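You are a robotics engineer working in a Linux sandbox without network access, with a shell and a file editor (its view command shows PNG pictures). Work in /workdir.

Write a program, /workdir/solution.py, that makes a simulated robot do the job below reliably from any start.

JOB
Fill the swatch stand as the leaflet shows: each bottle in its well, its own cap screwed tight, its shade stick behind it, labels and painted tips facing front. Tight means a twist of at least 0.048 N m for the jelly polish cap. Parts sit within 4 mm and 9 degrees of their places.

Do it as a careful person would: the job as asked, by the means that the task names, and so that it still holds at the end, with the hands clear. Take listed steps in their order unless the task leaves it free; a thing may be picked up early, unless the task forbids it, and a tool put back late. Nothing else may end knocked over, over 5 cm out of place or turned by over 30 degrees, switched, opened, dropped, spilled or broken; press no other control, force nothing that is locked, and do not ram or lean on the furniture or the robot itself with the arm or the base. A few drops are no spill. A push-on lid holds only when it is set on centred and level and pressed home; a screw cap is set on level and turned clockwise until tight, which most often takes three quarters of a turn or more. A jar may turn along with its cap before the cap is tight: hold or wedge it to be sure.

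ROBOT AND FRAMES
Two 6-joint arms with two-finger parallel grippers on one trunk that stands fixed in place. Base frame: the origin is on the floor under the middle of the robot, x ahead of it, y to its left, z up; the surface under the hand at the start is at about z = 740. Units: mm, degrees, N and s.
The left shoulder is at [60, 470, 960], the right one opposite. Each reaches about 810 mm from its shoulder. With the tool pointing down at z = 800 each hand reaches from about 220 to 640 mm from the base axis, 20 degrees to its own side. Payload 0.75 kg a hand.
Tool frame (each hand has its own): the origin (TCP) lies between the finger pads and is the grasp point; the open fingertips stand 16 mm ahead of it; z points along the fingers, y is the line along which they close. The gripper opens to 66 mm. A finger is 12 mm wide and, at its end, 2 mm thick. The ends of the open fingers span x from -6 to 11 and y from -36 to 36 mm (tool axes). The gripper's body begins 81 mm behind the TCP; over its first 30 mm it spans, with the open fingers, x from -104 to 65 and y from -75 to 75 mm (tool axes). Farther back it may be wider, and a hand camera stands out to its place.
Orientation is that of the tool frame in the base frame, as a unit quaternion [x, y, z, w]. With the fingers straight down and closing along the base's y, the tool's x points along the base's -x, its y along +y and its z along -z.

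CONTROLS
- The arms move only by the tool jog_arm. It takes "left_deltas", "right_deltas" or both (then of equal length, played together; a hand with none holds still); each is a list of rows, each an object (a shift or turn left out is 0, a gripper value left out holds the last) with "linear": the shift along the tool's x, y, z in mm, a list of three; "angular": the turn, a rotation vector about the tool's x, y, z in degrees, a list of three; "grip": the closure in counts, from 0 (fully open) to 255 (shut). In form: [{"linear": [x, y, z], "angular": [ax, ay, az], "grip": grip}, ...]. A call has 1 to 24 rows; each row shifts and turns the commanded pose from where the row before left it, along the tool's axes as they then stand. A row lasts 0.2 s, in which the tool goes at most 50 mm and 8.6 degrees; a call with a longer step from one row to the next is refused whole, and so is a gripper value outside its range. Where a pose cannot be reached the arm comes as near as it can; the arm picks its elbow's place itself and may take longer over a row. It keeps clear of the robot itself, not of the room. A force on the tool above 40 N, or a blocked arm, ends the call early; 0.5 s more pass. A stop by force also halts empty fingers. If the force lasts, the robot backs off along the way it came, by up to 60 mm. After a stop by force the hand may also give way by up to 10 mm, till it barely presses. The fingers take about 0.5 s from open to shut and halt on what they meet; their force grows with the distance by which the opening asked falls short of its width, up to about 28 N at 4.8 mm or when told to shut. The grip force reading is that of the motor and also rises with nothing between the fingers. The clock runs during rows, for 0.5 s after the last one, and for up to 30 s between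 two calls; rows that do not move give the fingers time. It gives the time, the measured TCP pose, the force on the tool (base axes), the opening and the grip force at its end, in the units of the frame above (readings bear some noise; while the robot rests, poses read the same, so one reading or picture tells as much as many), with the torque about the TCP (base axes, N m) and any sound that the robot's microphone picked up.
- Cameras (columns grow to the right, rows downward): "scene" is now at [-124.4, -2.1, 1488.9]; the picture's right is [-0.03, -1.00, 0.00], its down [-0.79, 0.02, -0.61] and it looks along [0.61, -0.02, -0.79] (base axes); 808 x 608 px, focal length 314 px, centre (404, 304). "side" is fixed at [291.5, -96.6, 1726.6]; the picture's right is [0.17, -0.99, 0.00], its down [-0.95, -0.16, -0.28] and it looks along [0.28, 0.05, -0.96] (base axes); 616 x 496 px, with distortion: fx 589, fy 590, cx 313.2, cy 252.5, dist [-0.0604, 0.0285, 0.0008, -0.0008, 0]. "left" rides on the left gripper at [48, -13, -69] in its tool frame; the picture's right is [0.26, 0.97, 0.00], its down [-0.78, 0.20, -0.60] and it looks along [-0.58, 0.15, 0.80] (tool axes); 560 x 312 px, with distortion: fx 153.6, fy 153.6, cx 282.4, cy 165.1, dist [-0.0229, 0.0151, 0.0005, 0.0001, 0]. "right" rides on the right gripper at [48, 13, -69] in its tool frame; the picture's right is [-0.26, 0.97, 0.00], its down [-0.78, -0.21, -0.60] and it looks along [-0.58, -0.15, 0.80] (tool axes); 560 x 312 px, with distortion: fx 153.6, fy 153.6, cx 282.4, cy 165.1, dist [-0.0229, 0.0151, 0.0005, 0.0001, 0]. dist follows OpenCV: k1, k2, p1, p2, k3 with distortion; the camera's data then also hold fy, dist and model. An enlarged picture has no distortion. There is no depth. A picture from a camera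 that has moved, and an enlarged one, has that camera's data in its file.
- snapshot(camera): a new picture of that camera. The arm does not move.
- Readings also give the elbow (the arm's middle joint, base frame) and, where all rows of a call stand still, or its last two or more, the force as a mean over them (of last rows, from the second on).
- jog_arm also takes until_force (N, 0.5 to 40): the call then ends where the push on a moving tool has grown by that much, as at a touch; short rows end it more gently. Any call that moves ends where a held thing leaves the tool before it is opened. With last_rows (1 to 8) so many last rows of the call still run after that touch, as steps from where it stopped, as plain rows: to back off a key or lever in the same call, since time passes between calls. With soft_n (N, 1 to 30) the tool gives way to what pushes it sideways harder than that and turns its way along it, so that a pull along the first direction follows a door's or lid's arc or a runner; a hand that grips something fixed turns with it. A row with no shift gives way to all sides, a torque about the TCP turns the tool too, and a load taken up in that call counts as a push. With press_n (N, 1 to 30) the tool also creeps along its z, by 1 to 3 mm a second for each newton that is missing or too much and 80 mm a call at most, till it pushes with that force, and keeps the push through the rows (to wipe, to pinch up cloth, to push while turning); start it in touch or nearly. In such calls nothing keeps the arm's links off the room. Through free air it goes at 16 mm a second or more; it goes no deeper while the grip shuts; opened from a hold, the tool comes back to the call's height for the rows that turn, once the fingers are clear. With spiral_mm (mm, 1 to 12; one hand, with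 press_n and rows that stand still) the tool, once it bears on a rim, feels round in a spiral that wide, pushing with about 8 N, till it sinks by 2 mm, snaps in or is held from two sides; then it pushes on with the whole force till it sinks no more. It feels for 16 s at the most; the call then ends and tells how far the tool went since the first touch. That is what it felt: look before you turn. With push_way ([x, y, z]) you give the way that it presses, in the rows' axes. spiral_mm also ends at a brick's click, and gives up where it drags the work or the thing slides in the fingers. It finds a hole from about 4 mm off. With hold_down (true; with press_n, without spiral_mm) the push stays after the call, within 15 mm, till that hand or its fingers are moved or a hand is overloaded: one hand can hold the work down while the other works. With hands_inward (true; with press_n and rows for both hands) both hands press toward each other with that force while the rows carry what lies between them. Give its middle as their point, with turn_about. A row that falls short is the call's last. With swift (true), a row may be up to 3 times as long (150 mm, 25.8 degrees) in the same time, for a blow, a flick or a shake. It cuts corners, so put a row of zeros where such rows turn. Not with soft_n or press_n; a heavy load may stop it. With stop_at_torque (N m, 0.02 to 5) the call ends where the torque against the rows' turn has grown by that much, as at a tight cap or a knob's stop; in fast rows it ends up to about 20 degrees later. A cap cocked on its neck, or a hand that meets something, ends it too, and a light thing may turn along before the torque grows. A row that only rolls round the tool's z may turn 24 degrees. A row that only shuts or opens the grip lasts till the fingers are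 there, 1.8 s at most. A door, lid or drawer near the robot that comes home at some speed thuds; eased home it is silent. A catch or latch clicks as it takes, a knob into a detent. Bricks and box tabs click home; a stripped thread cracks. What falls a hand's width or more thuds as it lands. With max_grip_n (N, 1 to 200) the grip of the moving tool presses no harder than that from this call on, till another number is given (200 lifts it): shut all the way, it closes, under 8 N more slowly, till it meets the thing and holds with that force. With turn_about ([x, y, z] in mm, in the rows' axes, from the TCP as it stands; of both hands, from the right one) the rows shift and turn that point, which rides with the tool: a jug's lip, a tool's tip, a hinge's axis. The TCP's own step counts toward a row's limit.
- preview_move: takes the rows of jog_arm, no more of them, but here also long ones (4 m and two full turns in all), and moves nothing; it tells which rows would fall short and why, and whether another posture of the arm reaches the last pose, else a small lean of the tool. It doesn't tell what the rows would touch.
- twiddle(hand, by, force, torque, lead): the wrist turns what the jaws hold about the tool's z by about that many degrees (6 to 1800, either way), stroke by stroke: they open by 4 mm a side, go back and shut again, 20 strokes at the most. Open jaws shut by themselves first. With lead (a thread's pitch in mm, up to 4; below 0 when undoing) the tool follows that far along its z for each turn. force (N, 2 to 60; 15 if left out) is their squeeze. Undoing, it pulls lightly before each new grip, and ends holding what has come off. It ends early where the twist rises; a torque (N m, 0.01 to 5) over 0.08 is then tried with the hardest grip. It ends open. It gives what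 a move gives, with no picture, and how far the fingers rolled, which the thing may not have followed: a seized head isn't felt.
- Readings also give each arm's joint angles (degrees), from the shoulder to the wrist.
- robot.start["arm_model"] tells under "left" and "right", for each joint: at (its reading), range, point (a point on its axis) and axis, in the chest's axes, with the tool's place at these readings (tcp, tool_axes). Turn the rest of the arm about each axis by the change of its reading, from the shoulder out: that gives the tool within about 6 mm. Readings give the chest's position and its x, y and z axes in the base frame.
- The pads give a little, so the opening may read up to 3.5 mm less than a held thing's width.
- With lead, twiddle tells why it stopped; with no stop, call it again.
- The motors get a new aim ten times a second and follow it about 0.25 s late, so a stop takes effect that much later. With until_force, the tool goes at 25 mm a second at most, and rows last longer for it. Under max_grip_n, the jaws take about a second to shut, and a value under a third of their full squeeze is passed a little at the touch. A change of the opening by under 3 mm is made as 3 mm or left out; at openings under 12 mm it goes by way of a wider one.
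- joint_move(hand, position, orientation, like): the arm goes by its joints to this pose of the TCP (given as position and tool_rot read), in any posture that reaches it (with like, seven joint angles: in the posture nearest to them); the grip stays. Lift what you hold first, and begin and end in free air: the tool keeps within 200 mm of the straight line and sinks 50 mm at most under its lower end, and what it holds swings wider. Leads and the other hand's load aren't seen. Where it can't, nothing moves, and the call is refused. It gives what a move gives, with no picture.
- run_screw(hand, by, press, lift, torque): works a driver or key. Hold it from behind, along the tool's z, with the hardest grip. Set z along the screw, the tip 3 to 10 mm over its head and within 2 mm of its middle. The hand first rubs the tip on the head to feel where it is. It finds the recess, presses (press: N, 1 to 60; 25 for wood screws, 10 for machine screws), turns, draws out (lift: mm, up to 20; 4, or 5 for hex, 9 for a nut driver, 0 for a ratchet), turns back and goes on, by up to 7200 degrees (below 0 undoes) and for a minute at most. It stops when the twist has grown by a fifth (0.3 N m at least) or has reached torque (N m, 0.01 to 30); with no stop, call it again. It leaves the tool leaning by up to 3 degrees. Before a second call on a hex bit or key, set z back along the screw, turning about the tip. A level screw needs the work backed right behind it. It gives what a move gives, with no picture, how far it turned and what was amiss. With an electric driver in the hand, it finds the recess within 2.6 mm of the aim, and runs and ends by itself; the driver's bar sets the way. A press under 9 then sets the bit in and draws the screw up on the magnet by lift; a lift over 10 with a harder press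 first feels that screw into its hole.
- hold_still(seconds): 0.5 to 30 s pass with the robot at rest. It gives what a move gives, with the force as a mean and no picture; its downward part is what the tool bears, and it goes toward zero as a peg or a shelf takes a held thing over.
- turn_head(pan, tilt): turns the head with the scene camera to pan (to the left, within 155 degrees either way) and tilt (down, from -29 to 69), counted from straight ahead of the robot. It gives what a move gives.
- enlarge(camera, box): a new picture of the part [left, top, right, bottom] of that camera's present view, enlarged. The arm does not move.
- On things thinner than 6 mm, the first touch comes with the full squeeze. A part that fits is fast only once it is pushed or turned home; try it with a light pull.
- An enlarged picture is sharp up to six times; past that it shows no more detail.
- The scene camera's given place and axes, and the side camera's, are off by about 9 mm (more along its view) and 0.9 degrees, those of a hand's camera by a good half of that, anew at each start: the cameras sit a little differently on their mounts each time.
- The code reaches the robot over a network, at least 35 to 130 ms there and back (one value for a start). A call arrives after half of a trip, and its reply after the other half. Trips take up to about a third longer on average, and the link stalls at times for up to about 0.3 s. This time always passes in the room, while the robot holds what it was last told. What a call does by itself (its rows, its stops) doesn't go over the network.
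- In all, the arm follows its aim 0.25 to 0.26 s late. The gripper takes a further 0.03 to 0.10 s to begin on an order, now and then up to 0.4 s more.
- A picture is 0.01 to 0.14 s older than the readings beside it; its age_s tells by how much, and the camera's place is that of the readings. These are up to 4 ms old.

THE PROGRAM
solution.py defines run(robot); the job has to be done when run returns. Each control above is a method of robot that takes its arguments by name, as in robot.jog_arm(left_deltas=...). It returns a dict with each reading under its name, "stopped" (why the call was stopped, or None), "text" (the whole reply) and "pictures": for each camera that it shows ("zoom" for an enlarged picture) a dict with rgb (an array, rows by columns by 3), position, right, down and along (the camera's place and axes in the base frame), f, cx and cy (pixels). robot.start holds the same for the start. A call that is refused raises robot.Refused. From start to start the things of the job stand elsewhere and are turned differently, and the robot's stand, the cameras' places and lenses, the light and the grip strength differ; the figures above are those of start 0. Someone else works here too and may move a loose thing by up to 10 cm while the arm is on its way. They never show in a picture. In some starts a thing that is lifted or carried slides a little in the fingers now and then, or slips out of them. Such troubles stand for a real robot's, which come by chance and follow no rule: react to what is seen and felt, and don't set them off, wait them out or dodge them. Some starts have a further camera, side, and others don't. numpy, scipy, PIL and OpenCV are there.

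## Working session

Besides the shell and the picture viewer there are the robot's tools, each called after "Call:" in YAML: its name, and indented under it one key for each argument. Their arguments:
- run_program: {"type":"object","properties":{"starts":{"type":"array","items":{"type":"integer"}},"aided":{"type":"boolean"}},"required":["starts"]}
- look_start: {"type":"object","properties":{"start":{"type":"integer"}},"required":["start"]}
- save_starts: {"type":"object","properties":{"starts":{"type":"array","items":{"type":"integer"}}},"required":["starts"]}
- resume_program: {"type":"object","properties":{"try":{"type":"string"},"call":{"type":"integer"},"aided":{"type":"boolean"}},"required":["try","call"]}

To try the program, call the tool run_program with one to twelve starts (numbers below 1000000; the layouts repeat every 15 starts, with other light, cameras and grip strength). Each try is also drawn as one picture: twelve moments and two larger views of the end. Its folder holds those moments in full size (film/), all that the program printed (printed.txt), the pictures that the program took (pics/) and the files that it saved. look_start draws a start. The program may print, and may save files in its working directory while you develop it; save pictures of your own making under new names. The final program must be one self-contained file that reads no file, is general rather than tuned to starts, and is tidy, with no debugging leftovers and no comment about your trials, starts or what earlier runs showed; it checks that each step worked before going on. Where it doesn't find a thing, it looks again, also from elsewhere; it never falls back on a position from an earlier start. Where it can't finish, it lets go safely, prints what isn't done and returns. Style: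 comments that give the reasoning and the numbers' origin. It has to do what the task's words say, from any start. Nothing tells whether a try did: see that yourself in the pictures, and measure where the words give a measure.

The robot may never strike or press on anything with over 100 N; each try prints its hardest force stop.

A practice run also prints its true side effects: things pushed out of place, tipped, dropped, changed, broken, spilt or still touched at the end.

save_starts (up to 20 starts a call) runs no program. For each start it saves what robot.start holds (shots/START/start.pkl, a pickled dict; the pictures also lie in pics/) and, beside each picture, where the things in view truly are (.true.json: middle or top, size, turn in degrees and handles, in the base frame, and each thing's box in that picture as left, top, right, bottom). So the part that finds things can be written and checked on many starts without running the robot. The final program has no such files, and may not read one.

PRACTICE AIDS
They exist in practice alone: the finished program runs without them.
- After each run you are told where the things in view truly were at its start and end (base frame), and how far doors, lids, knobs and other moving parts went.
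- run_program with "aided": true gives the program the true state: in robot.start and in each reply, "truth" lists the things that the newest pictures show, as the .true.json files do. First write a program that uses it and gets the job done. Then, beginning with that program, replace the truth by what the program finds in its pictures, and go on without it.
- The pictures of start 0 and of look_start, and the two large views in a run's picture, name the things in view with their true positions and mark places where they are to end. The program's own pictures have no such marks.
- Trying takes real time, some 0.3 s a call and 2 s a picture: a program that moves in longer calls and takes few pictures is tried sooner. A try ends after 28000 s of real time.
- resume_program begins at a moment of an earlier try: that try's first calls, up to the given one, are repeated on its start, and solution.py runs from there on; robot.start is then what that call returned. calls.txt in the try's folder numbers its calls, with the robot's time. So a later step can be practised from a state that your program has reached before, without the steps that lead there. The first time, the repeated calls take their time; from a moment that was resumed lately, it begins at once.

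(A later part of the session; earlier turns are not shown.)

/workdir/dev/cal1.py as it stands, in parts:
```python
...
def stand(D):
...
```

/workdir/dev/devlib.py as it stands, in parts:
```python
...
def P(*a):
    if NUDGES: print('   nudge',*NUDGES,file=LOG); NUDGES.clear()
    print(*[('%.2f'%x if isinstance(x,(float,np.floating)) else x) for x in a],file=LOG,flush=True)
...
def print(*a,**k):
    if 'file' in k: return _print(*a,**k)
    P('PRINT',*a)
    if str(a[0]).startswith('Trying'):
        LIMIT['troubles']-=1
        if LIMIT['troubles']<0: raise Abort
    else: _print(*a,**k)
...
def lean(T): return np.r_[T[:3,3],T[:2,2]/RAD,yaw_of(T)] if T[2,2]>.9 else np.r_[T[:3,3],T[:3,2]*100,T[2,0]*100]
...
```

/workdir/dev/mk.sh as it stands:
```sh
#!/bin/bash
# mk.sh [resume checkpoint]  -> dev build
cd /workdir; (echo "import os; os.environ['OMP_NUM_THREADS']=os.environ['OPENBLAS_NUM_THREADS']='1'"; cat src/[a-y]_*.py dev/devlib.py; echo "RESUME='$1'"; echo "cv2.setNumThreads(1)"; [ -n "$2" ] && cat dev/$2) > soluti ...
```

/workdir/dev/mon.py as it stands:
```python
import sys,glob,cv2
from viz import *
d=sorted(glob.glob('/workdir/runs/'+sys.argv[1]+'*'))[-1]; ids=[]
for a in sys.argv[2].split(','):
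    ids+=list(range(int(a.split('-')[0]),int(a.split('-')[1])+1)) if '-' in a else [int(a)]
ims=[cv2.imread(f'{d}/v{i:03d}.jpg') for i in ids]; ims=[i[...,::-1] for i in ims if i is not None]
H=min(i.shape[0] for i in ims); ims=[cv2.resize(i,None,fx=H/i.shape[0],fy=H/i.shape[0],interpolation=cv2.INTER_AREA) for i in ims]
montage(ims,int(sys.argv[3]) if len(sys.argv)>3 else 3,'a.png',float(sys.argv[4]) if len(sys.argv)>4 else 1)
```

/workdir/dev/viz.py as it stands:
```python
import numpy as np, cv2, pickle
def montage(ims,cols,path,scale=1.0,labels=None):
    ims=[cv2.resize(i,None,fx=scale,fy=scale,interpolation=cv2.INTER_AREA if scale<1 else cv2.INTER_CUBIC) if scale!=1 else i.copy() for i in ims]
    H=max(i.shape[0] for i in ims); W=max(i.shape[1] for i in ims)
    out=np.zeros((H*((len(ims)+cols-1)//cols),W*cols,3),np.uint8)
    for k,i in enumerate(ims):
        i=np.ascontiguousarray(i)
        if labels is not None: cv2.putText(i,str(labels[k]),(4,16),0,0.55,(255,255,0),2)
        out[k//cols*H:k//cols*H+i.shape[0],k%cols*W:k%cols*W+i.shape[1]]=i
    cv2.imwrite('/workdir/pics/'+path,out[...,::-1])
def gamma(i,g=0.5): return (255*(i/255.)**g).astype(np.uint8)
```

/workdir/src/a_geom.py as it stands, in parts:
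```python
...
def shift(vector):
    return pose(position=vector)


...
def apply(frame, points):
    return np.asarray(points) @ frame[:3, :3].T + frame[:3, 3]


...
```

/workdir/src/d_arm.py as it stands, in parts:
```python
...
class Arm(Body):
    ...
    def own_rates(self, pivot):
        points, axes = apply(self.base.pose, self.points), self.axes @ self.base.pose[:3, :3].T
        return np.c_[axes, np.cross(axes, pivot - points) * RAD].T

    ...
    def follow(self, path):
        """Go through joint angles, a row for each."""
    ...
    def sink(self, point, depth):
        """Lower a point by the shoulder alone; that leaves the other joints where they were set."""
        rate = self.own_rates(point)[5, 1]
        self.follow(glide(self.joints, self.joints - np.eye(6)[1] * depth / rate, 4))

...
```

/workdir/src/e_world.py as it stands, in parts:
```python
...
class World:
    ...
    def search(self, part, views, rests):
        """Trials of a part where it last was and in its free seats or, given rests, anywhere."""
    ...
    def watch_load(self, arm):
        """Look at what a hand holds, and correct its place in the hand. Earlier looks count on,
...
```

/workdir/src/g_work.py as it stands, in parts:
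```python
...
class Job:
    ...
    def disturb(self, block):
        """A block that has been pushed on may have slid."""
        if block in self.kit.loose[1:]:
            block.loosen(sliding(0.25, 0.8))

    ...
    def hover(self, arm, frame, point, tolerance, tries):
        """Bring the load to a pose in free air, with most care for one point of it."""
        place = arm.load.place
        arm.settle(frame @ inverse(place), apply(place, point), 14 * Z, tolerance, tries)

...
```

```bash
cd /workdir && awk '/^TAKE stick 01/{f=1} f' runs/032_start146/out.txt | head -30 | cut -c1-260; echo; awk '/^TAKE stick 01/{f=1} f' runs/032_start145/out.txt | head -110 | cut -c1-220
```

```text
TAKE stick 01 Snow  #905 clock 1743 real 3110 cpu 117 stand [ 2.3  0.1 -0.4]
 plan right tilt 64 res 17 elbow 104 [  85. -195.  -22.   -2.   -0.   -0.]  cpu 0.3
  see 213 #909 kit 9...6 0.5 0.79/0.78/0.20/0.44/0.40/0.20/0.44/0.40/0.14/0.38/0.35 d [-0.1 -0.1 -0.1 -0.  -0.3  0.2] at [  85.4 -195.8  -21.4   -2.2   -0.1   -0.3] TRUE-est [-1.9  0.9 -0.6] y-90.0 t4
   nudge (-1.7 0.6 -1)
  see 214 #911 kit 9...6 0.7 0.87/0.90 d [-0.1 -0.1 -0.1  0.  -0.   0.1] at [  85.4 -195.8  -21.3   -2.3   -0.1   -0.4] TRUE-est [-1.9  0.9 -0.6] y-90.0 t4
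   nudge (-0.5 0.8 -0)
  see 215 #913 kit 9...6 0.4 0.90 d [ 0.1 -0.2 -0.1  0.  -0.   0.2] at [  85.4 -195.9  -21.1   -2.5   -0.1   -0.5] TRUE-est [-1.8  1.  -0.9] y-90.0 t4
  shut 0.00 22.10
PRINT Trying again, since the fingers shut to 0 mm on stick 01 Snow, not to 10.
RECOVER  #914 clock 1761 real 3129 cpu 120 stand [ 2.3  0.1 -0.4]
LOOK_ROUND  #919 clock 1768 real 3135 cpu 120 stand [ 2.3  0.1 -0.4]
FIND #925 [216, 217, 218] b1:19 b2:20 b3:20 b4:20 b5:20 b6:20 c1:19 c2:16 c3:17 c4:17 c5:17 c6:17 s1:5 s2:8 s3:7 s4:8 s5:7 s6:7 blocks [ 0.3 -0.5  0. ] [ 0.7  0.6 -0.3] [ 0.  -0.1  0. ] [ 1.3 -0.9  0.4] [ 0.5 -0.2 -0.1]
TAKE stick 01 Snow  #925 clock 1776 real 3160 cpu 135 stand [ 0.7  0.6 -0.3]
 plan right tilt 60 res 15 elbow 101 [  85. -195.  -21.    2.    0.   -1.]  cpu 0.2
  see 219 #929 kit 9...7 0.7 0.92 d [-0.  -0.1  0.2  0.1 -0.2  0.3] at [  84.8 -195.5  -21.     1.9    0.3   -1.1] TRUE-est [ 0.   0.3 -1. ] y-90.0 t4
   nudge (-1.6 0.8 -1)
  see 220 #931 kit 5...6 0.6 0.91 d [ 0.   0.2 -0.3 -0.1 -0.1 -0.2] at [  84.8 -195.6  -21.2    2.     0.2   -1.4] TRUE-est [-0.1  0.4 -0.8] y-90.0 t4
   nudge (0.2 0.1 0)
  see 221 #933 kit 9...6 0.4 0.88/0.90 d [ 0.   0.3 -0.5 -0.1 -0.1 -0.3] at [  84.7 -195.7  -21.4    2.3    0.2   -1.9] TRUE-est [-0.2  0.5 -0.5] y-90.0 t4
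  shut 9.50 21.80
  held 222 #936 kit 9...7 0.5 0.86 d [-0.8 -0.1  0.1  0.4 -0.1 -0.2] at [  85.7 -195.4    7.4    2.1    0.8   -1.9] TRUE-est [-0.   0.7 -0.3] y-90.0 t4
PUT stick 01 Snow  #936 clock 1809 real 3193 cpu 136 stand [ 0.7  0.6 -0.3]
 plan right tilt 28 res 30 elbow 60 [ -39.  144.  -23.  -97.  -26.    0. -100.]  cpu 0.3
  held 223 #940 kit 96... 2.6 0.93 d [-0.3  0.4 -0.3 -2.3 -0.9 -0.9] at [ -39.1  143.9   -2.4  -97.   -24.4   -0.2 -100. ] TRUE-est [ 0.1 -0.7 -1.5] y104.0 t90
   nudge (-0.6 -0.6 0)
  held 224 #942 kit 99... 0.6 0.96 d [-0.1  0.2 -0.   0.6  0.  -0.4] at [ -38.7  143.2  -16.8  -96.7  -25.5    0.7 -100. ] TRUE-est [-0.5 -0.5 -0.5] y104.0 t90
   nudge (-0.6 -0.4 -0)
  held 225 #944 kit 9.... 0.3 0.95 d [-0.1  0.2  0.  -0.2  0.1 -0.2] at [ -39.4  143.6  -21.   -96.6  -25.9    0.5 -100. ] TRUE-est [-0.8 -0.7 -1.2] y105.0 t90
  see 226 #948 kit 98... 1.1 0.96/0.96 d [-0.   0.1 -0.   0.2  0.1 -0.1] at [ -39.3  143.5  -22.7  -96.6  -25.8    0.2 -100. ] TRUE-est [-0.9 -1.6 -0.4] y105.0 t90
TAKE stick 01 Snow  #949 clock 1839 real 3243 cpu 138 stand [ 1.1  2.4 -0.8]

TAKE stick 01 Snow  #939 clock 1788 real 3187 cpu 109 stand [ 2.   0.3 -0.4]
 plan right tilt 58 res 14 elbow 96 [  86. -195.  -22.   -2.   -0.   -0.]  cpu 0.2
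  see 209 #943 kit 9...7 1.2 0.89/0.88 d [-0.  -0.  -0.4 -0.3 -0.3  0. ] at [  85.9 -195.5  -21.6   -2.4   -0.1   -0.8] TRUE-est [-2.3  0.6 -0.4] y-90.0 t4
   nudge (-1.0 0.5 -0)
  see 210 #945 kit 9...7 0.5 0.88/0.87 d [-0.1 -0.2 -0.3 -0.  -0.   0.2] at [  85.8 -195.5  -21.4   -2.6   -0.1   -1.1] TRUE-est [-2.1  0.6 -0.6] y-90.0 t4
   nudge (-0.1 0.4 0)
  see 211 #947 kit 9...7 0.3 0.89/0.89 d [ 0.1 -0.2 -0.4  0.1 -0.1  0.2] at [  85.9 -195.6  -21.2   -2.8   -0.1   -1.5] TRUE-est [-2.   0.7 -0.8] y-90.0 t4
  shut 9.40 23.20
  held 212 #950 kit 9...7 0.7 0.91 d [-1.5 -1.6  0.1  2.3 -1.   0.3] at [  87.8 -195.7    6.    -4.4    1.1   -1.5] TRUE-est [-2.5  0.8 -0.8] y-90.0 t3
PUT stick 01 Snow  #950 clock 1806 real 3212 cpu 111 stand [ 1.8  0.2 -0.4]
 plan right tilt 36 res 29 elbow 64 [ -38.  103.  -23.  -97.  -26.    0. -100.]  cpu 0.2
  held 213 #954 kit 99... 3.3 0.93 d [ 0.   0.6 -0.3 -1.  -1.6 -3.3] at [ -36.2   98.9   -4.9  -96.9  -24.7    0.3 -100. ] TRUE-est [-0.8  1.4  0.7] y104.0 t89
   nudge (-0.1 0.6 3)
  held 214 #956 kit 99... 0.4 0.94 d [-0.1  0.2 -0.1  0.3 -0.4 -0.2] at [ -37.5  102.8  -13.4  -96.6  -25.9    0.1 -100. ] TRUE-est [-1.7  1.2  1.3] y105.0 t89
   nudge (0.4 0.8 0)
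  held 215 #958 kit 99... 0.2 0.95 d [-0.2  0.2 -0.   0.  -0.1 -0.3] at [ -37.4  103.4  -20.3  -96.5  -26.4    0.6 -100. ] TRUE-est [-1.9  1.8  1. ] y105.0 t89
  see 216 #962 kit 99... 0.6 0.98 d [-0.   0.2 -0.3 -0.1 -0.1 -0.2] at [ -38.2  102.9  -22.8  -96.5  -26.2    0.3 -100. ] TRUE-est [-2.   1.2 -0.3] y105.0 t90
TAKE stick 01 Snow  #963 clock 1833 real 3255 cpu 112 stand [ 2.6  0.8 -0.6]
 plan left tilt 40 res 36 elbow 71 [ -38.  103.  -23.  -97.  -26.    0. -100.]  cpu 0.0
  see 217 #969 kit 96... 4.8 0.99 d [ 0.  -0.  -0.3 -0.1 -0.1 -0.1] at [ -38.3  102.7  -22.9  -96.6  -25.7    0.2 -100. ] TRUE-est [-1.9  1.1 -0.2] y105.0 t90
   nudge (-0.8 -0.9 1)
  see 218 #971 kit 98... 0.5 0.97 d [-0.1  0.2 -0.1  0.  -0.2 -0.3] at [ -38.3  102.6  -23.2  -96.7  -25.5    0.6 -100. ] TRUE-est [-1.9  1.2 -0.1] y105.0 t90
   nudge (-0.3 0.4 0)
  see 219 #973 kit 99... 0.2 0.97 d [-0.1  0.1 -0.1  0.   0.  -0.2] at [ -38.2  102.6  -23.4  -96.7  -25.4    0.8 -100. ] TRUE-est [-1.9  1.1 -0. ] y105.0 t90
  shut 9.40 21.40
  held 220 #976 kit 97... 0.4 0.83 d [-0.2  0.5 -0.4  0.6 -0.  -0.7] at [ -37.2  102.8    6.   -96.9  -24.7    1.9 -100. ] TRUE-est [-0.9  0.6  0. ] y104.0 t90
PUT stick 01 Snow  #976 clock 1863 real 3283 cpu 114 stand [ 2.5 -0.2 -0.4]
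 plan left tilt 50 res 27 elbow 66 [ 48. 114. -18.   0.   0.  -0.] final cpu 0.0
  held 221 #980 kit 99.8. 0.6 0.80 d [ 0.2 -0.3  0.1  0.2 -0.1  0.6] at [ 44.4 114.2  17.7   0.3  -0.4  -0. ] TRUE-est [ 1.8  1.1 -1.7] y-90.0 t3
   nudge (-1.5 -0.6 -2)
  held 222 #982 kit 99.8. 0.3 0.76/0.87/0.87 d [ 0.7 -3.9  0.3  2.4  0.5  4. ] at [ 49.8 113.5   7.5  -3.8  -0.7  -0.2] TRUE-est [ 2.1  1.2 -5.4] y-90.0 t3
   nudge (0.5 0.6 1) (0.1 1.0 -2) (0.6 -0.8 1) (0.8 0.7 1) v(0.6 1.0 -1.3) v(0.3 1.0 -1.8)
  held 223 #989 kit 98.8. 0.2 0.66/0.90 d [-0.4 -0.6  0.2  1.  -0.5 -4.1] at [ 49.3 115.2  -5.9  -0.2   0.3  -0. ] TRUE-est [ 1.4  1.5 -2.1] y-90.0 t7
  ENTERED 9
  lower [-0.4 -0.8 -0.3  3.1 -1.6 10.4] at [ 51.1 112.9  -8.6]
  lower [-0.3 -1.2 -0.7  3.2 -3.1 13. ] at [ 51.2 111.5  -9. ]
PRINT Trying again, since stick 01 Snow does not go all the way down.
RECOVER  #991 clock 1899 real 3353 cpu 116 stand [ 2.6 -0.1 -0.4]
LOOK_ROUND  #995 clock 1904 real 3365 cpu 116 stand [ 2.6 -0.1 -0.4]
FIND #1001 [224, 225, 226] b1:19 b2:20 b3:20 b4:20 b5:20 b6:20 c1:19 c2:18 c3:17 c4:17 c5:17 c6:17 s2:8 s3:7 s4:9 s5:8 s6:8 blocks [ 0.4 -0.2  0. ] [ 0.8  0.5 -0.4] [ 0.2 -0.1 -0. ] [-0.1 -0.   0. ] [-0.6 -0.4  0.2]
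PUT stick 01 Snow  #1001 clock 1911 real 3384 cpu 121 stand [ 0.8  0.5 -0.4]
 plan left tilt 45 res 27 elbow 63 [ 46. 115. -18.   0.   0.  -0.] final cpu 0.0
  held 227 #1004 kit 99.7. 0.4 0.88 d [ 0.6  1.6 -6.  -2.   1.3 -0.1] at [ 42.4 117.3  17.    1.8  -0.8  -6.3] TRUE-est [ 2.6  0.4 -1. ] y-89.0 t7
   nudge (-0.7 1.1 -1)
  held 228 #1006 kit 99.7. 0.4 0.97 d [ 0.1  0.1 -0.2 -0.3  0.4 -0.1] at [ 46.4 115.4   3.6   0.4  -0.1  -0.5] TRUE-est [ 2.7  0.7 -0.6] y-83.0 t6
   nudge (-1.3 -0.8 -0) (-0.6 0.3 -0) (-0.5 0.7 -0) (0.9 -0.1 1) v(1.7 0.3 -2.0) v(2.0 0.3 -2.0)
  held 229 #1013 kit 99.7. 0.2 0.93 d [ 0.  -0.1  0.1 -0.1  0.2  0. ] at [ 48.3 115.5  -2.    0.5  -0.7  -0.4] TRUE-est [ 2.7  1.1 -1. ] y-84.0 t7
   nudge ^(4.2 -0.3 7.3) (-0.3 0.2 0) v(0.6 -0.6 0.4) v(2.8 -0.4 0.5)
  held 230 #1018 kit 97.7. 0.1 0.83 d [ 0.   0.   0.2 -0.  -0.  -0.1] at [ 49.5 114.6   0.4   0.1   0.   -0.1] TRUE-est [ 1.9  0.4 -1.4] y-85.0 t9
   nudge ^(4.9 -3.5 8.5) (-0.5 -0.2 -1) (0.3 0.7 1) (0.9 -0.7 -0) (-0.5 0.5 -1) v(-0.2 0.7 0.6) v(0.2 0.8 0.5)
  held 231 #1026 kit 99.7. 0.3 0.83 d [-0.1 -0.   0.2 -0.  -0.  -0.1] at [ 46.8 116.1   0.3  -0.2  -0.3  -0.5] TRUE-est [ 1.8  0.2 -0.3] y-85.0 t9
   nudge ^(1.5 -0.7 9.4) (0.3 0.0 -0) v(1.7 -0.2 0.1) v(1.9 -0.2 0.1)
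  held 232 #1031 kit 97.8. 0.2 0.84 d [-0.1 -0.1  0.1  0.1  0.1  0.1] at [ 48.7 114.9   0.2   0.3   0.1  -0.6] TRUE-est [ 1.5  1.  -1.2] y-85.0 t10
   nudge ^(4.1 -1.4 9.0) (0.2 -0.4 0) v(0.7 -0.8 0.6) v(0.7 -0.8 0.6)
  held 233 #1036 kit 98.7. 0.4 0.81 d [-0.3 -0.2 -0.1  0.  -0.4 -0.3] at [ 47.5 113.8   0.3   0.    0.1  -0.3] TRUE-est [ 2.   0.1 -1.3] y-85.0 t10
   nudge ^(2.6 -4.1 10.7) (-0.4 -0.6 -1) (0.6 -0.6 0) (0.1 0.4 -0) v(0.8 0.6 0.1) v(1.6 0.3 0.1)
  held 234 #1043 kit 98.7. 0.1 0.82 d [-0.   0.  -0.  -0.1  0.1  0.1] at [ 48.3 115.5   0.2  -0.1  -0.1  -0.5] TRUE-est [ 1.3  0.6 -1.2] y-85.0 t11
   nudge ^(3.8 -1.8 13.2) (-0.5 0.8 -0) (1.3 0.4 -0) (-0.4 -0.5 0) (-0.5 0.6 -0) v(0.6 -1.4 -0.0) v(0.9 -1.9 -0.2)
  held 235 #1051 kit 98.7. 0.2 0.83 d [-0.1  0.  -0.   0.1 -0.2 -0. ] at [ 47.7 112.9  -0.3   0.3  -0.2  -0.6] TRUE-est [ 1.5  0.2 -0.7] y-86.0 t12
   nudge ^(3.0 -4.4 10.2) (-0.6 -0.4 0) (-0.0 -1.5 -0) (-0.1 0.3 1) v(-1.0 0.2 1.3) v(-0.0 0.1 1.1)
  held 236 #1058 kit 98.8. 0.3 0.64/0.85/0.84 d [-0.4  1.1 -0.1 -3.6 -0.8  2.7] at [ 43.2 114.3   3.8   1.3   0.2  -0.5] TRUE-est [ 3.2  1.5 -4.8] y-85.0 t13
   nudge ^(-1.7 -2.1 13.7) (-0.4 -0.7 2) (0.3 0.3 2) v(4.6 0.0 3.6) v(5.8 -0.1 3.6)
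  held 237 #1064 kit 97.7. 0.0 0.67/0.80/0.90 d [-1.2  8.7  9.9 -8.5 -1.6 -3.3] at [ 44.1 113.1   0.2   7.9   1.7   9.1] TRUE-est [ 3.5  1.4 -0.8] y-86.0 t13
   nudge ^(-1.3 -3.2 7.3)
  ENTERED 61
PRINT Trying again, since stick 01 Snow does not go in.
RECOVER  #1065 clock 2037 real 3641 cpu 125 stand [ 0.9  0.4 -0.5]
LOOK_ROUND  #1068 clock 2042 real 3648 cpu 125 stand [ 0.9  0.4 -0.5]
FIND #1074 [238, 239, 240] b1:20 b2:20 b3:20 b4:20 b5:20 b6:20 c1:19 c2:18 c3:16 c4:17 c5:17 c6:17 s2:9 s3:8 s4:9 s5:9 s6:8 blocks [ 0.4 -0.2  0. ] [ 0.8  0.5 -0.4] [ 0.2 -0.1 -0. ] [ 0.7 -0.4  0.2] [-0.3 -0.3  0.1]
PUT stick 01 Snow  #1074 clock 2048 real 3670 cpu 131 stand [ 0.8  0.5 -0.4]
 plan left tilt 34 res 28 elbow 74 [ -39.   30.  -23.  -97.   26.    0. -100.]  cpu 0.4
  held 241 #1078 kit 97... 3.0 0.92 d [-0.2  0.6 -0.1 -2.8 -0.1 -1.6] at [ -41.3   28.8   -4.7  -96.5   26.2    0.8 -100. ] TRUE-est [-1.   2.1 -2.7] y75.0 t93
   nudge (-0.9 -0.7 0)
  held 242 #1080 kit 99... 0.8 0.95 d [ 0.4 -0.1  0.   0.1 -0.1 -0.9] at [ -39.4   28.9  -17.1  -96.5   26.2   -0.1 -100. ] TRUE-est [-0.8  2.  -1.8] y75.0 t93
   nudge (0.8 -0.3 1)
  held 243 #1082 kit 99... 0.3 0.96 d [ 0.3 -0.3  0.  -0.2  0.1 -0.1] at [ -38.    29.6  -19.7  -96.6   25.9   -0.5 -100. ] TRUE-est [-1.2  2.5 -2. ] y75.0 t93
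  see 244 #1086 kit 98... 0.7 0.96 d [ 0.   0.1  0.1 -0.5  0.5 -0.1] at [ -38.5   30.1  -22.7  -96.6   25.7    0.2 -100. ] TRUE-est [-0.7  2.  -0.4] y75.0 t90
TAKE stick 01 Snow  #1087 clock 2079 real 3728 cpu 133 stand [ 2.2  0.2 -0.3]
 plan left tilt 40 res 19 elbow 82 [ -38.   30.  -23.  -97.   26.    0. -100.]  cpu 0.0
  see 245 #1089 kit 998.. 1.7 0.98 d [ 0.2  0.6  0.1  0.1  0.1 -1.1] at [ -38.3   30.2  -23.8  -96.7   25.6    1.3 -100. ] TRUE-est [-0.8  2.   0.1] y75.0 t90
   nudge (0.3 -2.0 1)
  see 246 #1091 kit 99... 0.3 0.97 d [ 0.   0.1 -0.2 -0.1 -0.  -0.2] at [ -38.4   30.2  -23.9  -96.6   25.8    1.5 -100. ] TRUE-est [-0.8  1.9  0.2] y75.0 t90
   nudge (-1.4 1.0 -0)
  see 247 #1093 kit 99... 0.4 0.98 d [ 0.   0.1 -0.1  0.  -0.1 -0.2] at [ -38.4   30.1  -24.1  -96.5   26.     1.7 -100. ] TRUE-est [-0.8  1.9  0.2] y75.0 t90
   nudge (0.3 0.3 0)
  see 248 #1095 kit 99... 0.6 0.99 d [ 0.   0.1 -0.   0.1 -0.1 -0. ] at [ -38.3   30.   -24.1  -96.5   26.1    1.8 -100. ] TRUE-est [-0.9  1.9  0.2] y75.0 t90
  shut 9.40 22.70
  held 249 #1098 kit 99... 0.2 0.91 d [ 0.2  0.5  0.3  0.  -0.6 -0.5] at [ -37.7   30.     5.   -96.6   25.5    2.6 -100. ] TRUE-est [-0.5  2.2 -0.3] y75.0 t90
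PUT stick 01 Snow  #1098 clock 2094 real 3747 cpu 134 stand [ 0.9 -1.1 -0.5]
 plan left tilt 49 res 29 elbow 63 [ 47. 113. -18.   0.   0.  -0.] final cpu 0.0
  held 250 #1102 kit 99.7. 1.0 0.71/0.85/0.92 d [ 0.2  2.  -0.2 -1.3 -0.7  1. ] at [ 40.9 110.7  17.7   3.   -0.2  -0.1] TRUE-est [ 2.   1.5 -4.6] y-90.0 t4
   nudge (-0.7 0.6 -1)
  held 251 #1104 kit 79.8. 0.5 0.75/0.88/0.81 d [-0.3  3.5  0.3 -3.3 -0.4 -2.2] at [ 43.6 112.6   1.8   3.7   0.6   0. ] TRUE-est [ 1.7  1.9 -1.7] y-90.0 t1
   nudge (-0.2 0.1 0) v(-0.1 -1.5 1.6) v(0.2 -3.3 1.7)
  held 252 #1108 kit 99.8. 0.4 0.86 d [ 0.3 -0.   1.4 -0.  -0.  -0. ] at [ 46.8 110.1   1.7  -0.   -0.5   0.9] TRUE-est [ 1.7  2.3 -1.7] y-91.0 t2
   nudge ^(1.6 -5.6 14.3) (0.3 0.7 -0) (-2.2 -1.5 -1) (0.4 1.6 -0) (1.3 0.5 0) v(1.8 -0.1 1.6) v(2.2 -1.4 1.8)
  held 253 #1116 kit 99.8. 0.6 0.87 d [-0.1 -0.1  0.1 -0.1 -0.6  0. ] at [ 48.8 111.1   1.8  -0.   -0.3  -0.4] TRUE-est [ 1.7  2.2 -1.8] y-92.0 t2
   nudge ^(3.3 -4.1 10.6) (-0.2 -0.7 0) v(-0.6 -1.6 1.4) v(-0.2 -1.9 1.4)
  held 254 #1121 kit 99.7. 0.5 0.84 d [ 0.1 -0.1  0.1  0.3 -0.4  0.1] at [ 46.9 110.8   1.5  -0.1   0.3  -0.2] TRUE-est [ 1.7  3.  -1.5] y-92.0 t2
   nudge ^(1.7 -5.7 12.2) (-1.1 -0.1 1) (-0.9 0.4 -1) (0.2 0.0 1) v(2.5 -1.0 1.9) v(3.4 -1.8 1.9)
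  held 255 #1128 kit 99.8. 0.5 0.89 d [ 0.3 -0.1  0.2  0.  -0.2 -0.2] at [ 50.1 110.8   1.7  -0.4  -0.2  -0.7] TRUE-est [ 1.7  2.4 -1.7] y-93.0 t1
   nudge ^(4.7 -4.9 9.6) (0.9 0.2 -1) (-0.8 -0.7 0) (0.6 -0.7 -0) (-1.1 -0.6 -1) v(-1.0 -0.9 0.5) v(-1.2 -0.8 -1.7)
  held 256 #1136 kit 99.8. 0.4 0.88 d [ 0.2 -0.1  0.2 -0.  -0.2 -0.1] at [ 45.7 111.9  -1.8   0.2  -0.3  -0.8] TRUE-est [ 0.6  2.3 -1.2] y-93.0 t1
   nudge ^(1.8 -3.7 8.8) (0.6 1.4 1) (-0.3 0.6 -0) v(-0.9 0.6 -3.3)
  held 257 #1141 kit 99.8. 0.2 0.86 d [ 0.1  0.   0.3 -0.1 -0.1 -0.1] at [ 45.7 113.4  -3.4   0.4  -0.4  -0.2] TRUE-est [ 1.4  2.9 -1.6] y-93.0 t1
  ENTERED 39
  lower [-0.4 -0.3 -0.1  2.4 -2.1  7.4] at [ 49.  111.  -11.6]
  lower [-0.5 -0.7 -0.2  3.5 -2.2  9.4] at [ 50.1 110.9 -12.6]
  see 258 #1146 kit 99.8. 0.4 0.92 d [-0.  -1.  -0.1 -0.1 -0.1  1.1] at [ 46.5 113.  -16.9  -1.    0.   -0.5] TRUE-est [-1.1  2.  -1.1] y-90.0 t2
TAKE stick 02 Coral  #1147 clock 2191 real 3927 cpu 138 stand [ 1.1 -1.5 -0.4]
```

```bash
cd /workdir/dev && python mon.py 032_start147 90,96,98,104 2 1.3 && cp ../pics/a.png ../pics/b.png; python mon.py 032_start145 220,221,222,230 2 1.3; cd ..; for k in 143 145 146; do awk '/^TAKE stick 01/{f=1} f' runs/032_start$k/out.txt | grep -B3 "ENTERED" | grep held | awk '{print}' | sed -E 's/.*(held [0-9]+).*at (\[[^]]*\]) TRUE-est/\1 \2/' ; echo; done
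```

```text
held 250 [ 47.2 116.6   7.3  -0.2  -0.2  -0. ] [ 8.5 -0.5 -7.3] y-91.0 t3
held 251 [ 51.5 114.9  -8.2  -0.3  -0.3  -0.7] [ 1.2  0.4 -0.8] y-90.0 t8
held 256 [ 43.  116.2   5.3   2.6   0.5   0.1] [ 4.3 -0.6 -2.2] y-87.0 t7
held 257 [ 47.1 117.6  -4.4   0.1   0.2   0.1] [ 3.3 -0.8 -0.6] y-87.0 t5
held 270 [ 46.3 114.4   5.2  -0.2  -0.1  -0.4] [ 3.4  0.7 -1.2] y-91.0 t3
held 271 [ 46.2 115.7  -2.5  -0.   -0.6  -0.4] [ 3.3  1.8 -0.5] y-91.0 t3
held 278 [46.2 66.5  4.2  0.3  0.5 -0.4] [ 1.   1.1 -1.2] y-90.0 t2
held 279 [45.6 69.  -4.4  0.1 -0.5 -0.9] [ 1.8  1.4 -0.6] y-90.0 t1
held 286 [46.8 24.4  7.4  0.3 -0.2 -0.4] [ 2.5  0.8 -1.4] y-93.0 t3
held 287 [42.4 22.5 -8.7  2.2 -1.1 -0.4] [ 3.2  1.5 -1.2] y-93.0 t2
held 302 [ 45.6 -23.    3.9   0.3   0.   -0.2] [ 2.6  1.  -0.9] y-90.0 t3
held 303 [ 44.8 -23.3  -4.2   0.7   0.6  -0.4] [ 2.1  0.8 -0.7] y-90.0 t3
held 318 [ 45.5 -67.5   3.5   0.3  -0.3  -0.3] [ 2.7 -0.3 -0.5] y-91.0 t3
held 319 [ 44.7 -68.4  -2.8   0.5  -0.2  -0.8] [ 2.3  0.6 -1.2] y-91.0 t3
held 327 [  44.1 -114.4    4.2    0.1    0.2   -0.7] [ 1.3  1.2 -2.2] y-93.0 t1
held 328 [  44.5 -115.5   -3.4    0.6    0.    -0.5] [ 1.4  0.4 -1.6] y-93.0 t2

held 222 [ 49.8 113.5   7.5  -3.8  -0.7  -0.2] [ 2.1  1.2 -5.4] y-90.0 t3
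held 223 [ 49.3 115.2  -5.9  -0.2   0.3  -0. ] [ 1.4  1.5 -2.1] y-90.0 t7
held 237 [ 44.1 113.1   0.2   7.9   1.7   9.1] [ 3.5  1.4 -0.8] y-86.0 t13
held 256 [ 45.7 111.9  -1.8   0.2  -0.3  -0.8] [ 0.6  2.3 -1.2] y-93.0 t1
held 257 [ 45.7 113.4  -3.4   0.4  -0.4  -0.2] [ 1.4  2.9 -1.6] y-93.0 t1
held 265 [48.5 69.3  1.5 -0.9 -0.7 -1.2] [ 1.8  1.3 -1.5] y-91.0 t1
held 266 [43.7 69.1 -8.4  0.7 -0.4 -0.3] [ 2.1  1.2 -1.5] y-91.0 t1
held 274 [44.7 24.6  6.6  0.2 -0.4 -1.1] [ 3.6  0.7 -1.6] y-92.0 t2
held 275 [42.  21.4 -4.3  0.2  0.  -0.1] [ 3.3  1.6 -0.7] y-91.0 t1
held 292 [ 44.5 -24.9  -1.6   0.5   0.5  -0.6] [ 2.5  0.4 -1.4] y-91.0 t3
held 293 [ 44.2 -24.   -3.1   0.7  -0.   -0.3] [ 2.7 -0.  -0.9] y-91.0 t3
held 308 [ 43.9 -68.7   4.1   0.4  -0.2  -0.6] [ 2.2  0.8 -1.1] y-90.0 t3
held 309 [ 44.3 -70.   -2.5   0.4   0.6  -0.3] [ 1.9  0.4 -1.5] y-90.0 t3
held 317 [  44.1 -115.7    1.3    0.4    0.3   -0.5] [ 2.1  0.5 -2.3] y-91.0 t1
held 318 [  42.6 -115.5   -2.4    0.5    0.4   -0.6] [ 2.5  0.2 -2.6] y-91.0 t2

held 232 [ 46.8 112.6   5.3   0.2   0.3  -0.2] [ 2.6  1.1 -1.3] y-90.0 t4
held 233 [ 46.3 115.1  -6.3   0.   -0.7  -0.5] [ 2.1  1.5 -0.7] y-90.0 t4
held 249 [47.5 70.6  8.3  0.3 -0.5 -0.3] [ 1.7  0.8 -1.3] y-90.0 t3
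held 250 [42.9 68.1 -4.5  3.5 -0.2  0.1] [ 1.6  1.1 -1.4] y-90.0 t3
held 258 [46.3 23.5 -1.6  0.3  0.1 -0.5] [ 0.9  0.4 -1.4] y-93.0 t2
held 259 [46.2 23.5 -2.4  0.2  0.1 -0.3] [ 0.2  0.4 -1.6] y-93.0 t2
held 275 [ 46.3 -24.    4.9   0.3   0.1  -0.1] [ 2.   0.9 -0.9] y-90.0 t3
held 276 [ 44.6 -23.3  -4.4   0.7   0.5   0.2] [ 1.2  0.9 -1.5] y-90.0 t3
held 291 [ 46.4 -68.9   5.1   0.3  -0.   -0.1] [ 0.8  0.9 -1.1] y-92.0 t2
held 292 [ 45.  -69.5  -2.4   0.5   0.2  -0.4] [ 1.1  0.3 -1.6] y-92.0 t2
held 299 [  45.1 -114.2    4.2    0.1    0.2   -0.4] [ 0.3 -0.  -1.2] y-93.0 t1
held 300 [  45.3 -114.4   -2.7    0.5    0.1   -0.2] [ 0.8  0.3 -1.3] y-93.0 t2
```

View /workdir/pics/b.png

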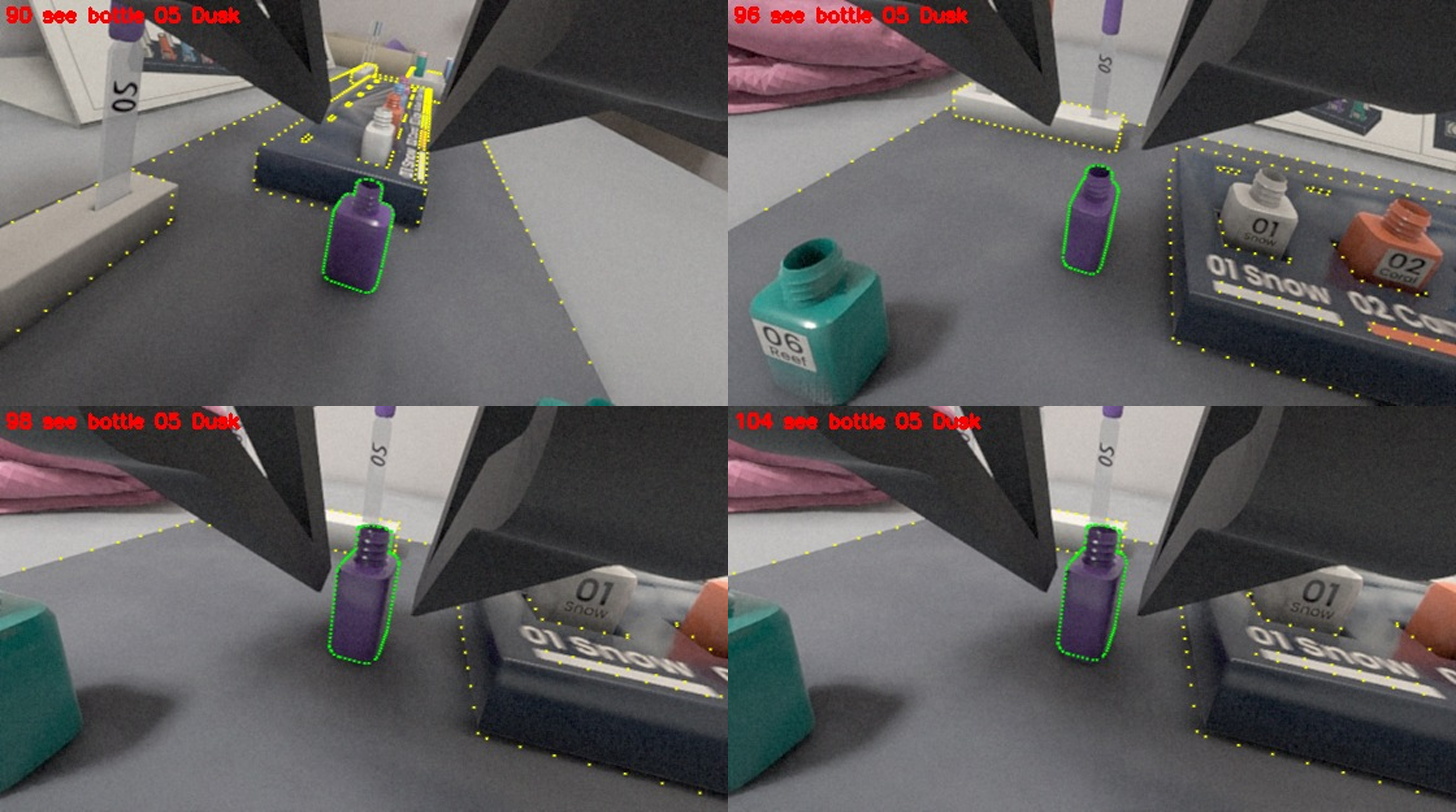

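View /workdir/pics/a.png

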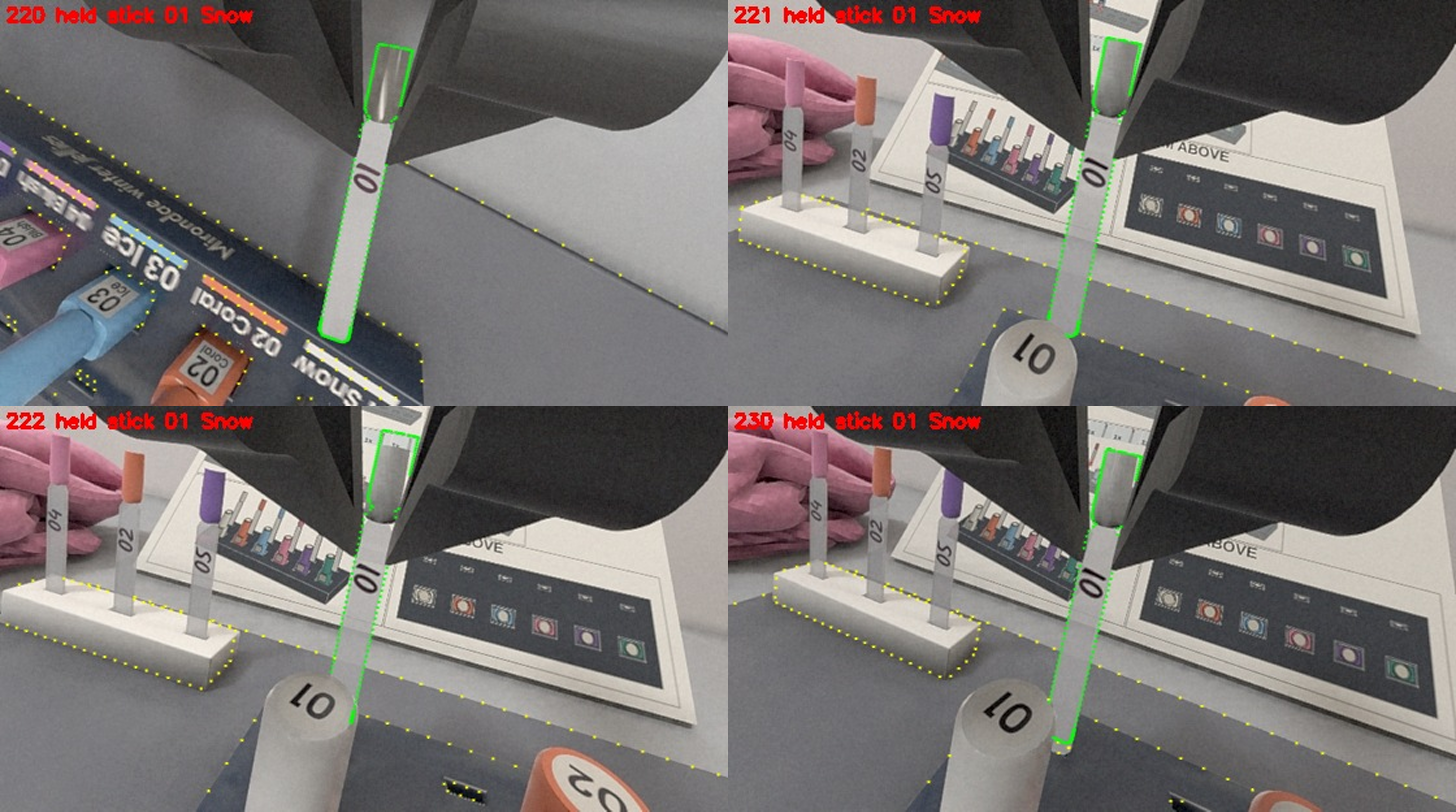

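```bash
cd /workdir && cat > dev/x8.py <<'E'
def rock(arm,point,depth,amp,turns=2):
    rates=arm.own_rates(point)[3:]; j0=arm.joints; n=6*turns; path=[]
    for k in range(1,n+1):
        a=k*math.pi/3; j=j0.copy(); r=amp*(k<n)
        j[0]+=r*math.sin(a)/np.linalg.norm(rates[:2,0]); j[2]+=r*math.cos(a)/np.linalg.norm(rates[:2,2])
        j[1]-=depth*min(1,.4+k/n)/rates[2,1]; path.append(j)
    arm.follow(path)
def exp(j,arm,spin):
    part=arm.load; point,mouth=part.entries[0]
    def height(): return apply(part.pose, point)[2] - mouth
    def off(): return apply(part.pose,point)-np.r_[apply(part.goal,point)[:2],mouth]
    def over(aside, lift):
        goal = part.goal @ spin
        arc = arm.own_rates(apply(goal, point))[3:, 1]
        return shift(np.r_[aside, mouth - apply(goal, point)[2]] + lift * arc / arc[2]) @ goal
    for amp,deep in ((1.5,6),(2.5,6)):
      for aside in [(0,0),(1.5,0),(-1.5,0),(0,1.5),(0,-1.5),(2.5,0),(-2.5,0),(1.5,-1.5),(-1.5,1.5)]:
        j.hover(arm, over((0, 0), 5), point, 99, 1); j.disturb(j.kit.stand); j.world.watch_load(arm)
        j.hover(arm, over(aside, 2.5), point, np.r_[.9,.9, 4], 3)
        arm.sink(apply(part.pose, point), height() + 4); o=[off()]
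        for _ in range(2):
            if height()>-4: rock(arm,apply(part.pose,point),height()+deep,amp); o.append(off())
        P('TRIAL',amp,deep,aside,*o,'stand',lean(j.kit.stand.pose)[[0,1,5]])
        arm.sink(apply(part.pose, point), height()-5)
    raise Abort
Job.insert=exp
E
dev/mk.sh 032_start147/ck48.pkl x8.py
```

```text
(no output)
```

Call:
resume_program:
  try: "032_start147"
  call: 48
  aided: true

```text
start 147: the program ran to its end; ended at 350 s after 123 calls; force stops 0; side effects: sw bottle is still touched; picture: runs/033_start147/film.png
truly, at the start (base frame, mm): jelly polish bottle middle [573.0, 187.0, 768.0], turned -90.0 degrees; shade stick middle [666.0, -243.0, 800.0], turned -90.0 degrees; jelly polish bottle middle [528.0, 124.0, 768.0], turned -127.0 degrees; shade stick middle [666.0, 190.0, 800.0], turned -90.0 degrees; jelly polish bottle middle [573.0, 232.0, 768.0], turned -90.0 degrees; shade stick middle [666.0, -329.0, 800.0], turned -90.0 degrees; jelly polish bottle middle [523.0, 232.0, 768.0], turned -90.0 degrees; shade stick middle [666.0, 233.0, 800.0], turned -90.0 degrees; jelly polish bottle middle [578.0, 130.0, 768.0], turned -5.0 degrees; shade stick middle [666.0, 147.0, 800.0], turned -90.0 degrees; jelly polish bottle middle [523.0, 187.0, 768.0], turned -90.0 degrees; shade stick middle [666.0, -286.0, 800.0], turned -90.0 degrees; jelly polish cap middle [523.0, -328.0, 782.0], turned -90.0 degrees; jelly polish cap middle [573.0, -283.0, 782.0], turned -90.0 degrees; jelly polish cap middle [523.0, -238.0, 782.0], turned -90.0 degrees; jelly polish cap middle [573.0, -328.0, 782.0], turned -90.0 degrees
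truly, at the end (base frame, mm): jelly polish bottle middle [578.0, 69.0, 795.0], turned -90.0 degrees; shade stick middle [665.0, -243.0, 800.0], turned -90.0 degrees; jelly polish bottle middle [528.0, 124.0, 768.0], turned -127.0 degrees; shade stick middle [665.0, 190.0, 800.0], turned -90.0 degrees; jelly polish bottle middle [573.0, 232.0, 768.0], turned -90.0 degrees; shade stick middle [665.0, -329.0, 800.0], turned -90.0 degrees; jelly polish bottle middle [523.0, 232.0, 768.0], turned -90.0 degrees; shade stick middle [665.0, 233.0, 800.0], turned -90.0 degrees; jelly polish bottle middle [578.0, 130.0, 768.0], turned -5.0 degrees; shade stick middle [665.0, 147.0, 800.0], turned -90.0 degrees; jelly polish bottle middle [523.0, 187.0, 768.0], turned -90.0 degrees; shade stick middle [665.0, -286.0, 800.0], turned -90.0 degrees; jelly polish cap middle [523.0, -328.0, 782.0], turned -90.0 degrees; jelly polish cap middle [573.0, -283.0, 782.0], turned -90.0 degrees; jelly polish cap middle [523.0, -238.0, 782.0], turned -90.0 degrees; jelly polish cap middle [573.0, -328.0, 782.0], turned -90.0 degrees
ABORT
```

```bash
cd /workdir && grep TRIAL runs/033_start147/out.txt; grep held runs/033_start147/out.txt | sed -E 's/.*at (\[[^]]*\]) TRUE-est/\1/' | tail -8
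```

```text
TRIAL 1.50 6 (0, 0) [ 0.4 -0.5  0.1] [-1.8 -2.2 -5. ] stand [-0.1  0.3 -0. ]
TRIAL 1.50 6 (1.5, 0) [ 1.5  0.3 -0.1] [-1.6  0.7 -7.3] stand [ 0.1 -0.7 -0. ]
TRIAL 1.50 6 (-1.5, 0) [-0.7 -0.9 -2.6] [-1.6  0.2 -5.8] stand [ 0.4 -0.7  0.1]
TRIAL 1.50 6 (0, 1.5) [0.9 0.8 0.2] [-1.2  0.3 -5. ] stand [ 0.5 -0.8  0.1]
TRIAL 1.50 6 (0, -1.5) [ 0.5 -1.3 -0.2] [-1.1  0.  -7.2] stand [ 0.6 -0.8  0.1]
TRIAL 1.50 6 (2.5, 0) [ 3.6 -0.5  1.5] [ 4.6 -1.7  1.4] [ 5.  -3.   1.2] stand [ 0.9 -1.1 -0. ]
TRIAL 1.50 6 (-2.5, 0) [-1.3  0.3 -0.4] [-3.2  1.  -6.9] stand [ 0.9 -1.2 -0. ]
TRIAL 1.50 6 (1.5, -1.5) [ 2.1 -0.8  1.1] [ 2.5 -1.   1.1] [ 4.6 -2.2  1.2] stand [ 0.1 -0.8  0.3]
TRIAL 1.50 6 (-1.5, 1.5) [-1.6  1.2 -0.4] [-3.6  1.1 -6. ] stand [ 0.2 -0.7  0.4]
TRIAL 2.50 6 (0, 0) [ 0.9 -0.1  0.3] [-1.3  0.4 -7.2] stand [-0.7 -0.1  0.7]
TRIAL 2.50 6 (1.5, 0) [1.5 0.  0.9] [ 0.  -1.2 -0.8] [-1.9  0.6 -8.3] stand [-0.7 -0.1  0.7]
TRIAL 2.50 6 (-1.5, 0) [-2.   0.4 -4.1] stand [-0.4 -0.3  0.6]
TRIAL 2.50 6 (0, 1.5) [ 0.3  1.  -0.1] [-2.2  0.9 -6. ] stand [-0.3 -0.3  0.6]
TRIAL 2.50 6 (0, -1.5) [ 0.6 -1.5  0.4] [-0.6 -1.  -1.2] [-1.5 -0.3 -5.4] stand [-0.7  0.1  0.7]
TRIAL 2.50 6 (2.5, 0) [3.5 0.1 1.7] [ 5.3 -1.5  1.6] [ 6.9 -2.5  1.9] stand [-0.8  0.2  0.8]
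TRIAL 2.50 6 (-2.5, 0) [-1.9  0.3 -2.2] [-3.5  1.3 -9.4] stand [-0.8  0.2  0.7]
TRIAL 2.50 6 (1.5, -1.5) [ 2.7 -2.5  1.9] [ 4.2 -3.7  1.8] [ 5.1 -4.8  1.9] stand [-1.8  1.   1.2]
TRIAL 2.50 6 (-1.5, 1.5) [-0.8  1.1 -0.5] [-3.9  1.3 -7.4] stand [-1.9  1.1  1.2]
[ -0.8 113.5   4.9  -0.    0.    0.6] [ 0.4  2.5 -1.9] y-91.0 t1
[ -1.3 113.8   5.1  -0.1  -0.    0.7] [ 0.8  2.3 -1.1] y-90.0 t1
[  0.2 113.7   4.1   0.   -0.2   0.7] [ 1.3  2.3 -1.1] y-91.0 t1
[ -1.  113.3   4.8   0.2  -0.    0.6] [ 0.5  1.7 -1.8] y-91.0 t1
[ -1.4 114.1   5.3  -0.1  -0.    1. ] [ 1.   1.9 -1.3] y-90.0 t1
[ -1.6 113.9   4.8  -0.    0.    0.6] [ 1.1  2.1 -1.8] y-91.0 t0
[ -0.7 113.6   5.4  -0.    0.    0.8] [ 1.2  2.4 -1.4] y-91.0 t1
[ -3.7 115.    4.9   0.1   0.2   1.1] [ 1.2  1.9 -1.9] y-90.0 t1
```

```bash
cd /workdir && cat > dev/b1.py <<'E'
import re,sys,glob,numpy as np
np.set_printoptions(precision=1,suppress=True)
def vec(s): return np.array([float(x) for x in s.split()])
for d in sorted(glob.glob('/workdir/runs/'+sys.argv[1]+'*')):
    rows={}; fin=False
    for l in open(d+'/out.txt'):
        if l.startswith('PUT'): name=l.split()[1][0]+l.split()[2][1]; helds=[]; fin=False
        elif l.startswith(('TAKE','TIGH')): fin=False
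        elif l.startswith(' plan') and 'final' in l: fin=True; arm=l.split()[1][0]+l.split()[3]
        elif fin and 'TRUE-est' in l:
            e=vec(re.search(r'TRUE-est \[(.*?)\]',l).group(1)); t=l.split()[-1]
            if l.startswith('  held'): helds.append((e,t))
            elif l.startswith('  see') and len(helds)>1: rows.setdefault(name[0],[]).append((name,arm,helds[1][0],helds[1][1],e))
    print(d[-12:])
    for k,r in rows.items():
        print('  ',k,' '.join('%s%s%s'%(x[1],x[2],x[3]) for x in r).replace('[ ','[').replace('  ',' '),'| seated',np.mean([x[4] for x in r],0))
E
python dev/b1.py 032
```

```text
032_start143
   b l29[0.7 -0.3 -0.5]t1 l45[-0.1 1.3 0.2]t2 r69[-2.8 0.1 0.8]t11 r54[-1.2 -1.1 -1. ]t17 r36[1.1 -1.7 1.1]t2 r36[0.5 -0.1 -0.1]t2 | seated [ 1.3  0.1 -0.6]
   c r53[1.  0.7 -0.2]t1 r43[1.2 -1.3 -0.2]t2 r35[2.7 0.9 2.3]t1 r65[-1.5 1.5 -0.9]t2 r28[-0.5 46.9 -36.6]t0 r27[-1.2 91.6 -37. ]t0 | seated [-0.9 23.9 -1.1]
   s l49[3.4 0.7 -1.2]t3 l54[1.  1.1 -1.2]t2 r53[2.5 0.8 -1.4]t3 r50[2.6 1. -0.9]t3 r50[2.7 -0.3 -0.5]t3 r27[1.3 1.2 -2.2]t1 | seated [ 1.8  0.6 -1.1]
032_start145
   b l29[-0.1 0.7 -0.1]t1 l28[-1.  2.3 -0.3]t1 r51[-0.3 -0.3 0.4]t5 r36[0.9 0.6 -0.9]t1 r35[0.4 1.5 -0.3]t1 r36[-0.6 0.6 -0.2]t1 | seated [ 0.4  1.1 -0.3]
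   c r52[-2.3 -0.4 0.5]t1 r36[-0.1 0.1 2.4]t1 r34[-0.6 0.4 -0. ]t1 r27[-1.2 0.4 -0.4]t0 r27[-0.1 44.8 -38.6]t0 r26[-2.2 93. -38.4]t0 | seated [-0.1 23.8 -1.1]
   s l49[1.7 1.9 -1.7]t1 l55[1.8 1.6 -1.8]t1 r56[3.6 0.7 -1.6]t2 r50[3.  0.6 -1.1]t3 r50[2.2 0.8 -1.1]t3 r25[2.3 0.1 -2.2]t1 | seated [ 1.7  1.  -1.6]
032_start146
   b l36[0.3 0.8 -1.2]t1 r45[0.7 0.3 -0. ]t3 r45[1.3 -0.1 -0.7]t1 r36[-0.9 -0.2 0.3]t0 r36[-1.3 -2.5 -0.3]t7 r28[-1.3 1.5 2.2]t3 | seated [ 1.2  0.6 -0.7]
   c r43[-0.5 1.6 0.5]t3 r36[-0.8 -0.7 0. ]t0 r27[0.4 0.2 -0.3]t1 r27[-1.4 1.4 -0.6]t1 r28[-0.8 46.7 -36.1]t0 r27[-0.2 93.3 -37. ]t0 | seated [-0.2 24.1 -0.9]
   s l55[2.6 1.1 -1.3]t4 r56[1.7 0.8 -1.3]t3 r55[0.3 0.8 -1.6]t2 r50[2.  0.9 -0.9]t3 r50[0.8 0.9 -1.1]t2 r28[0.3 -0. -1.2]t1 | seated [ 0.2  0.6 -0.9]
032_start147
   b l37[1.4 0.7 -1.3]t1 l61[0.9 0.2 0. ]t4 r53[1.8 0.2 0. ]t3 r58[1.7 -1. -1.4]t6 | seated [ 0.7  0.4 -0. ]
```

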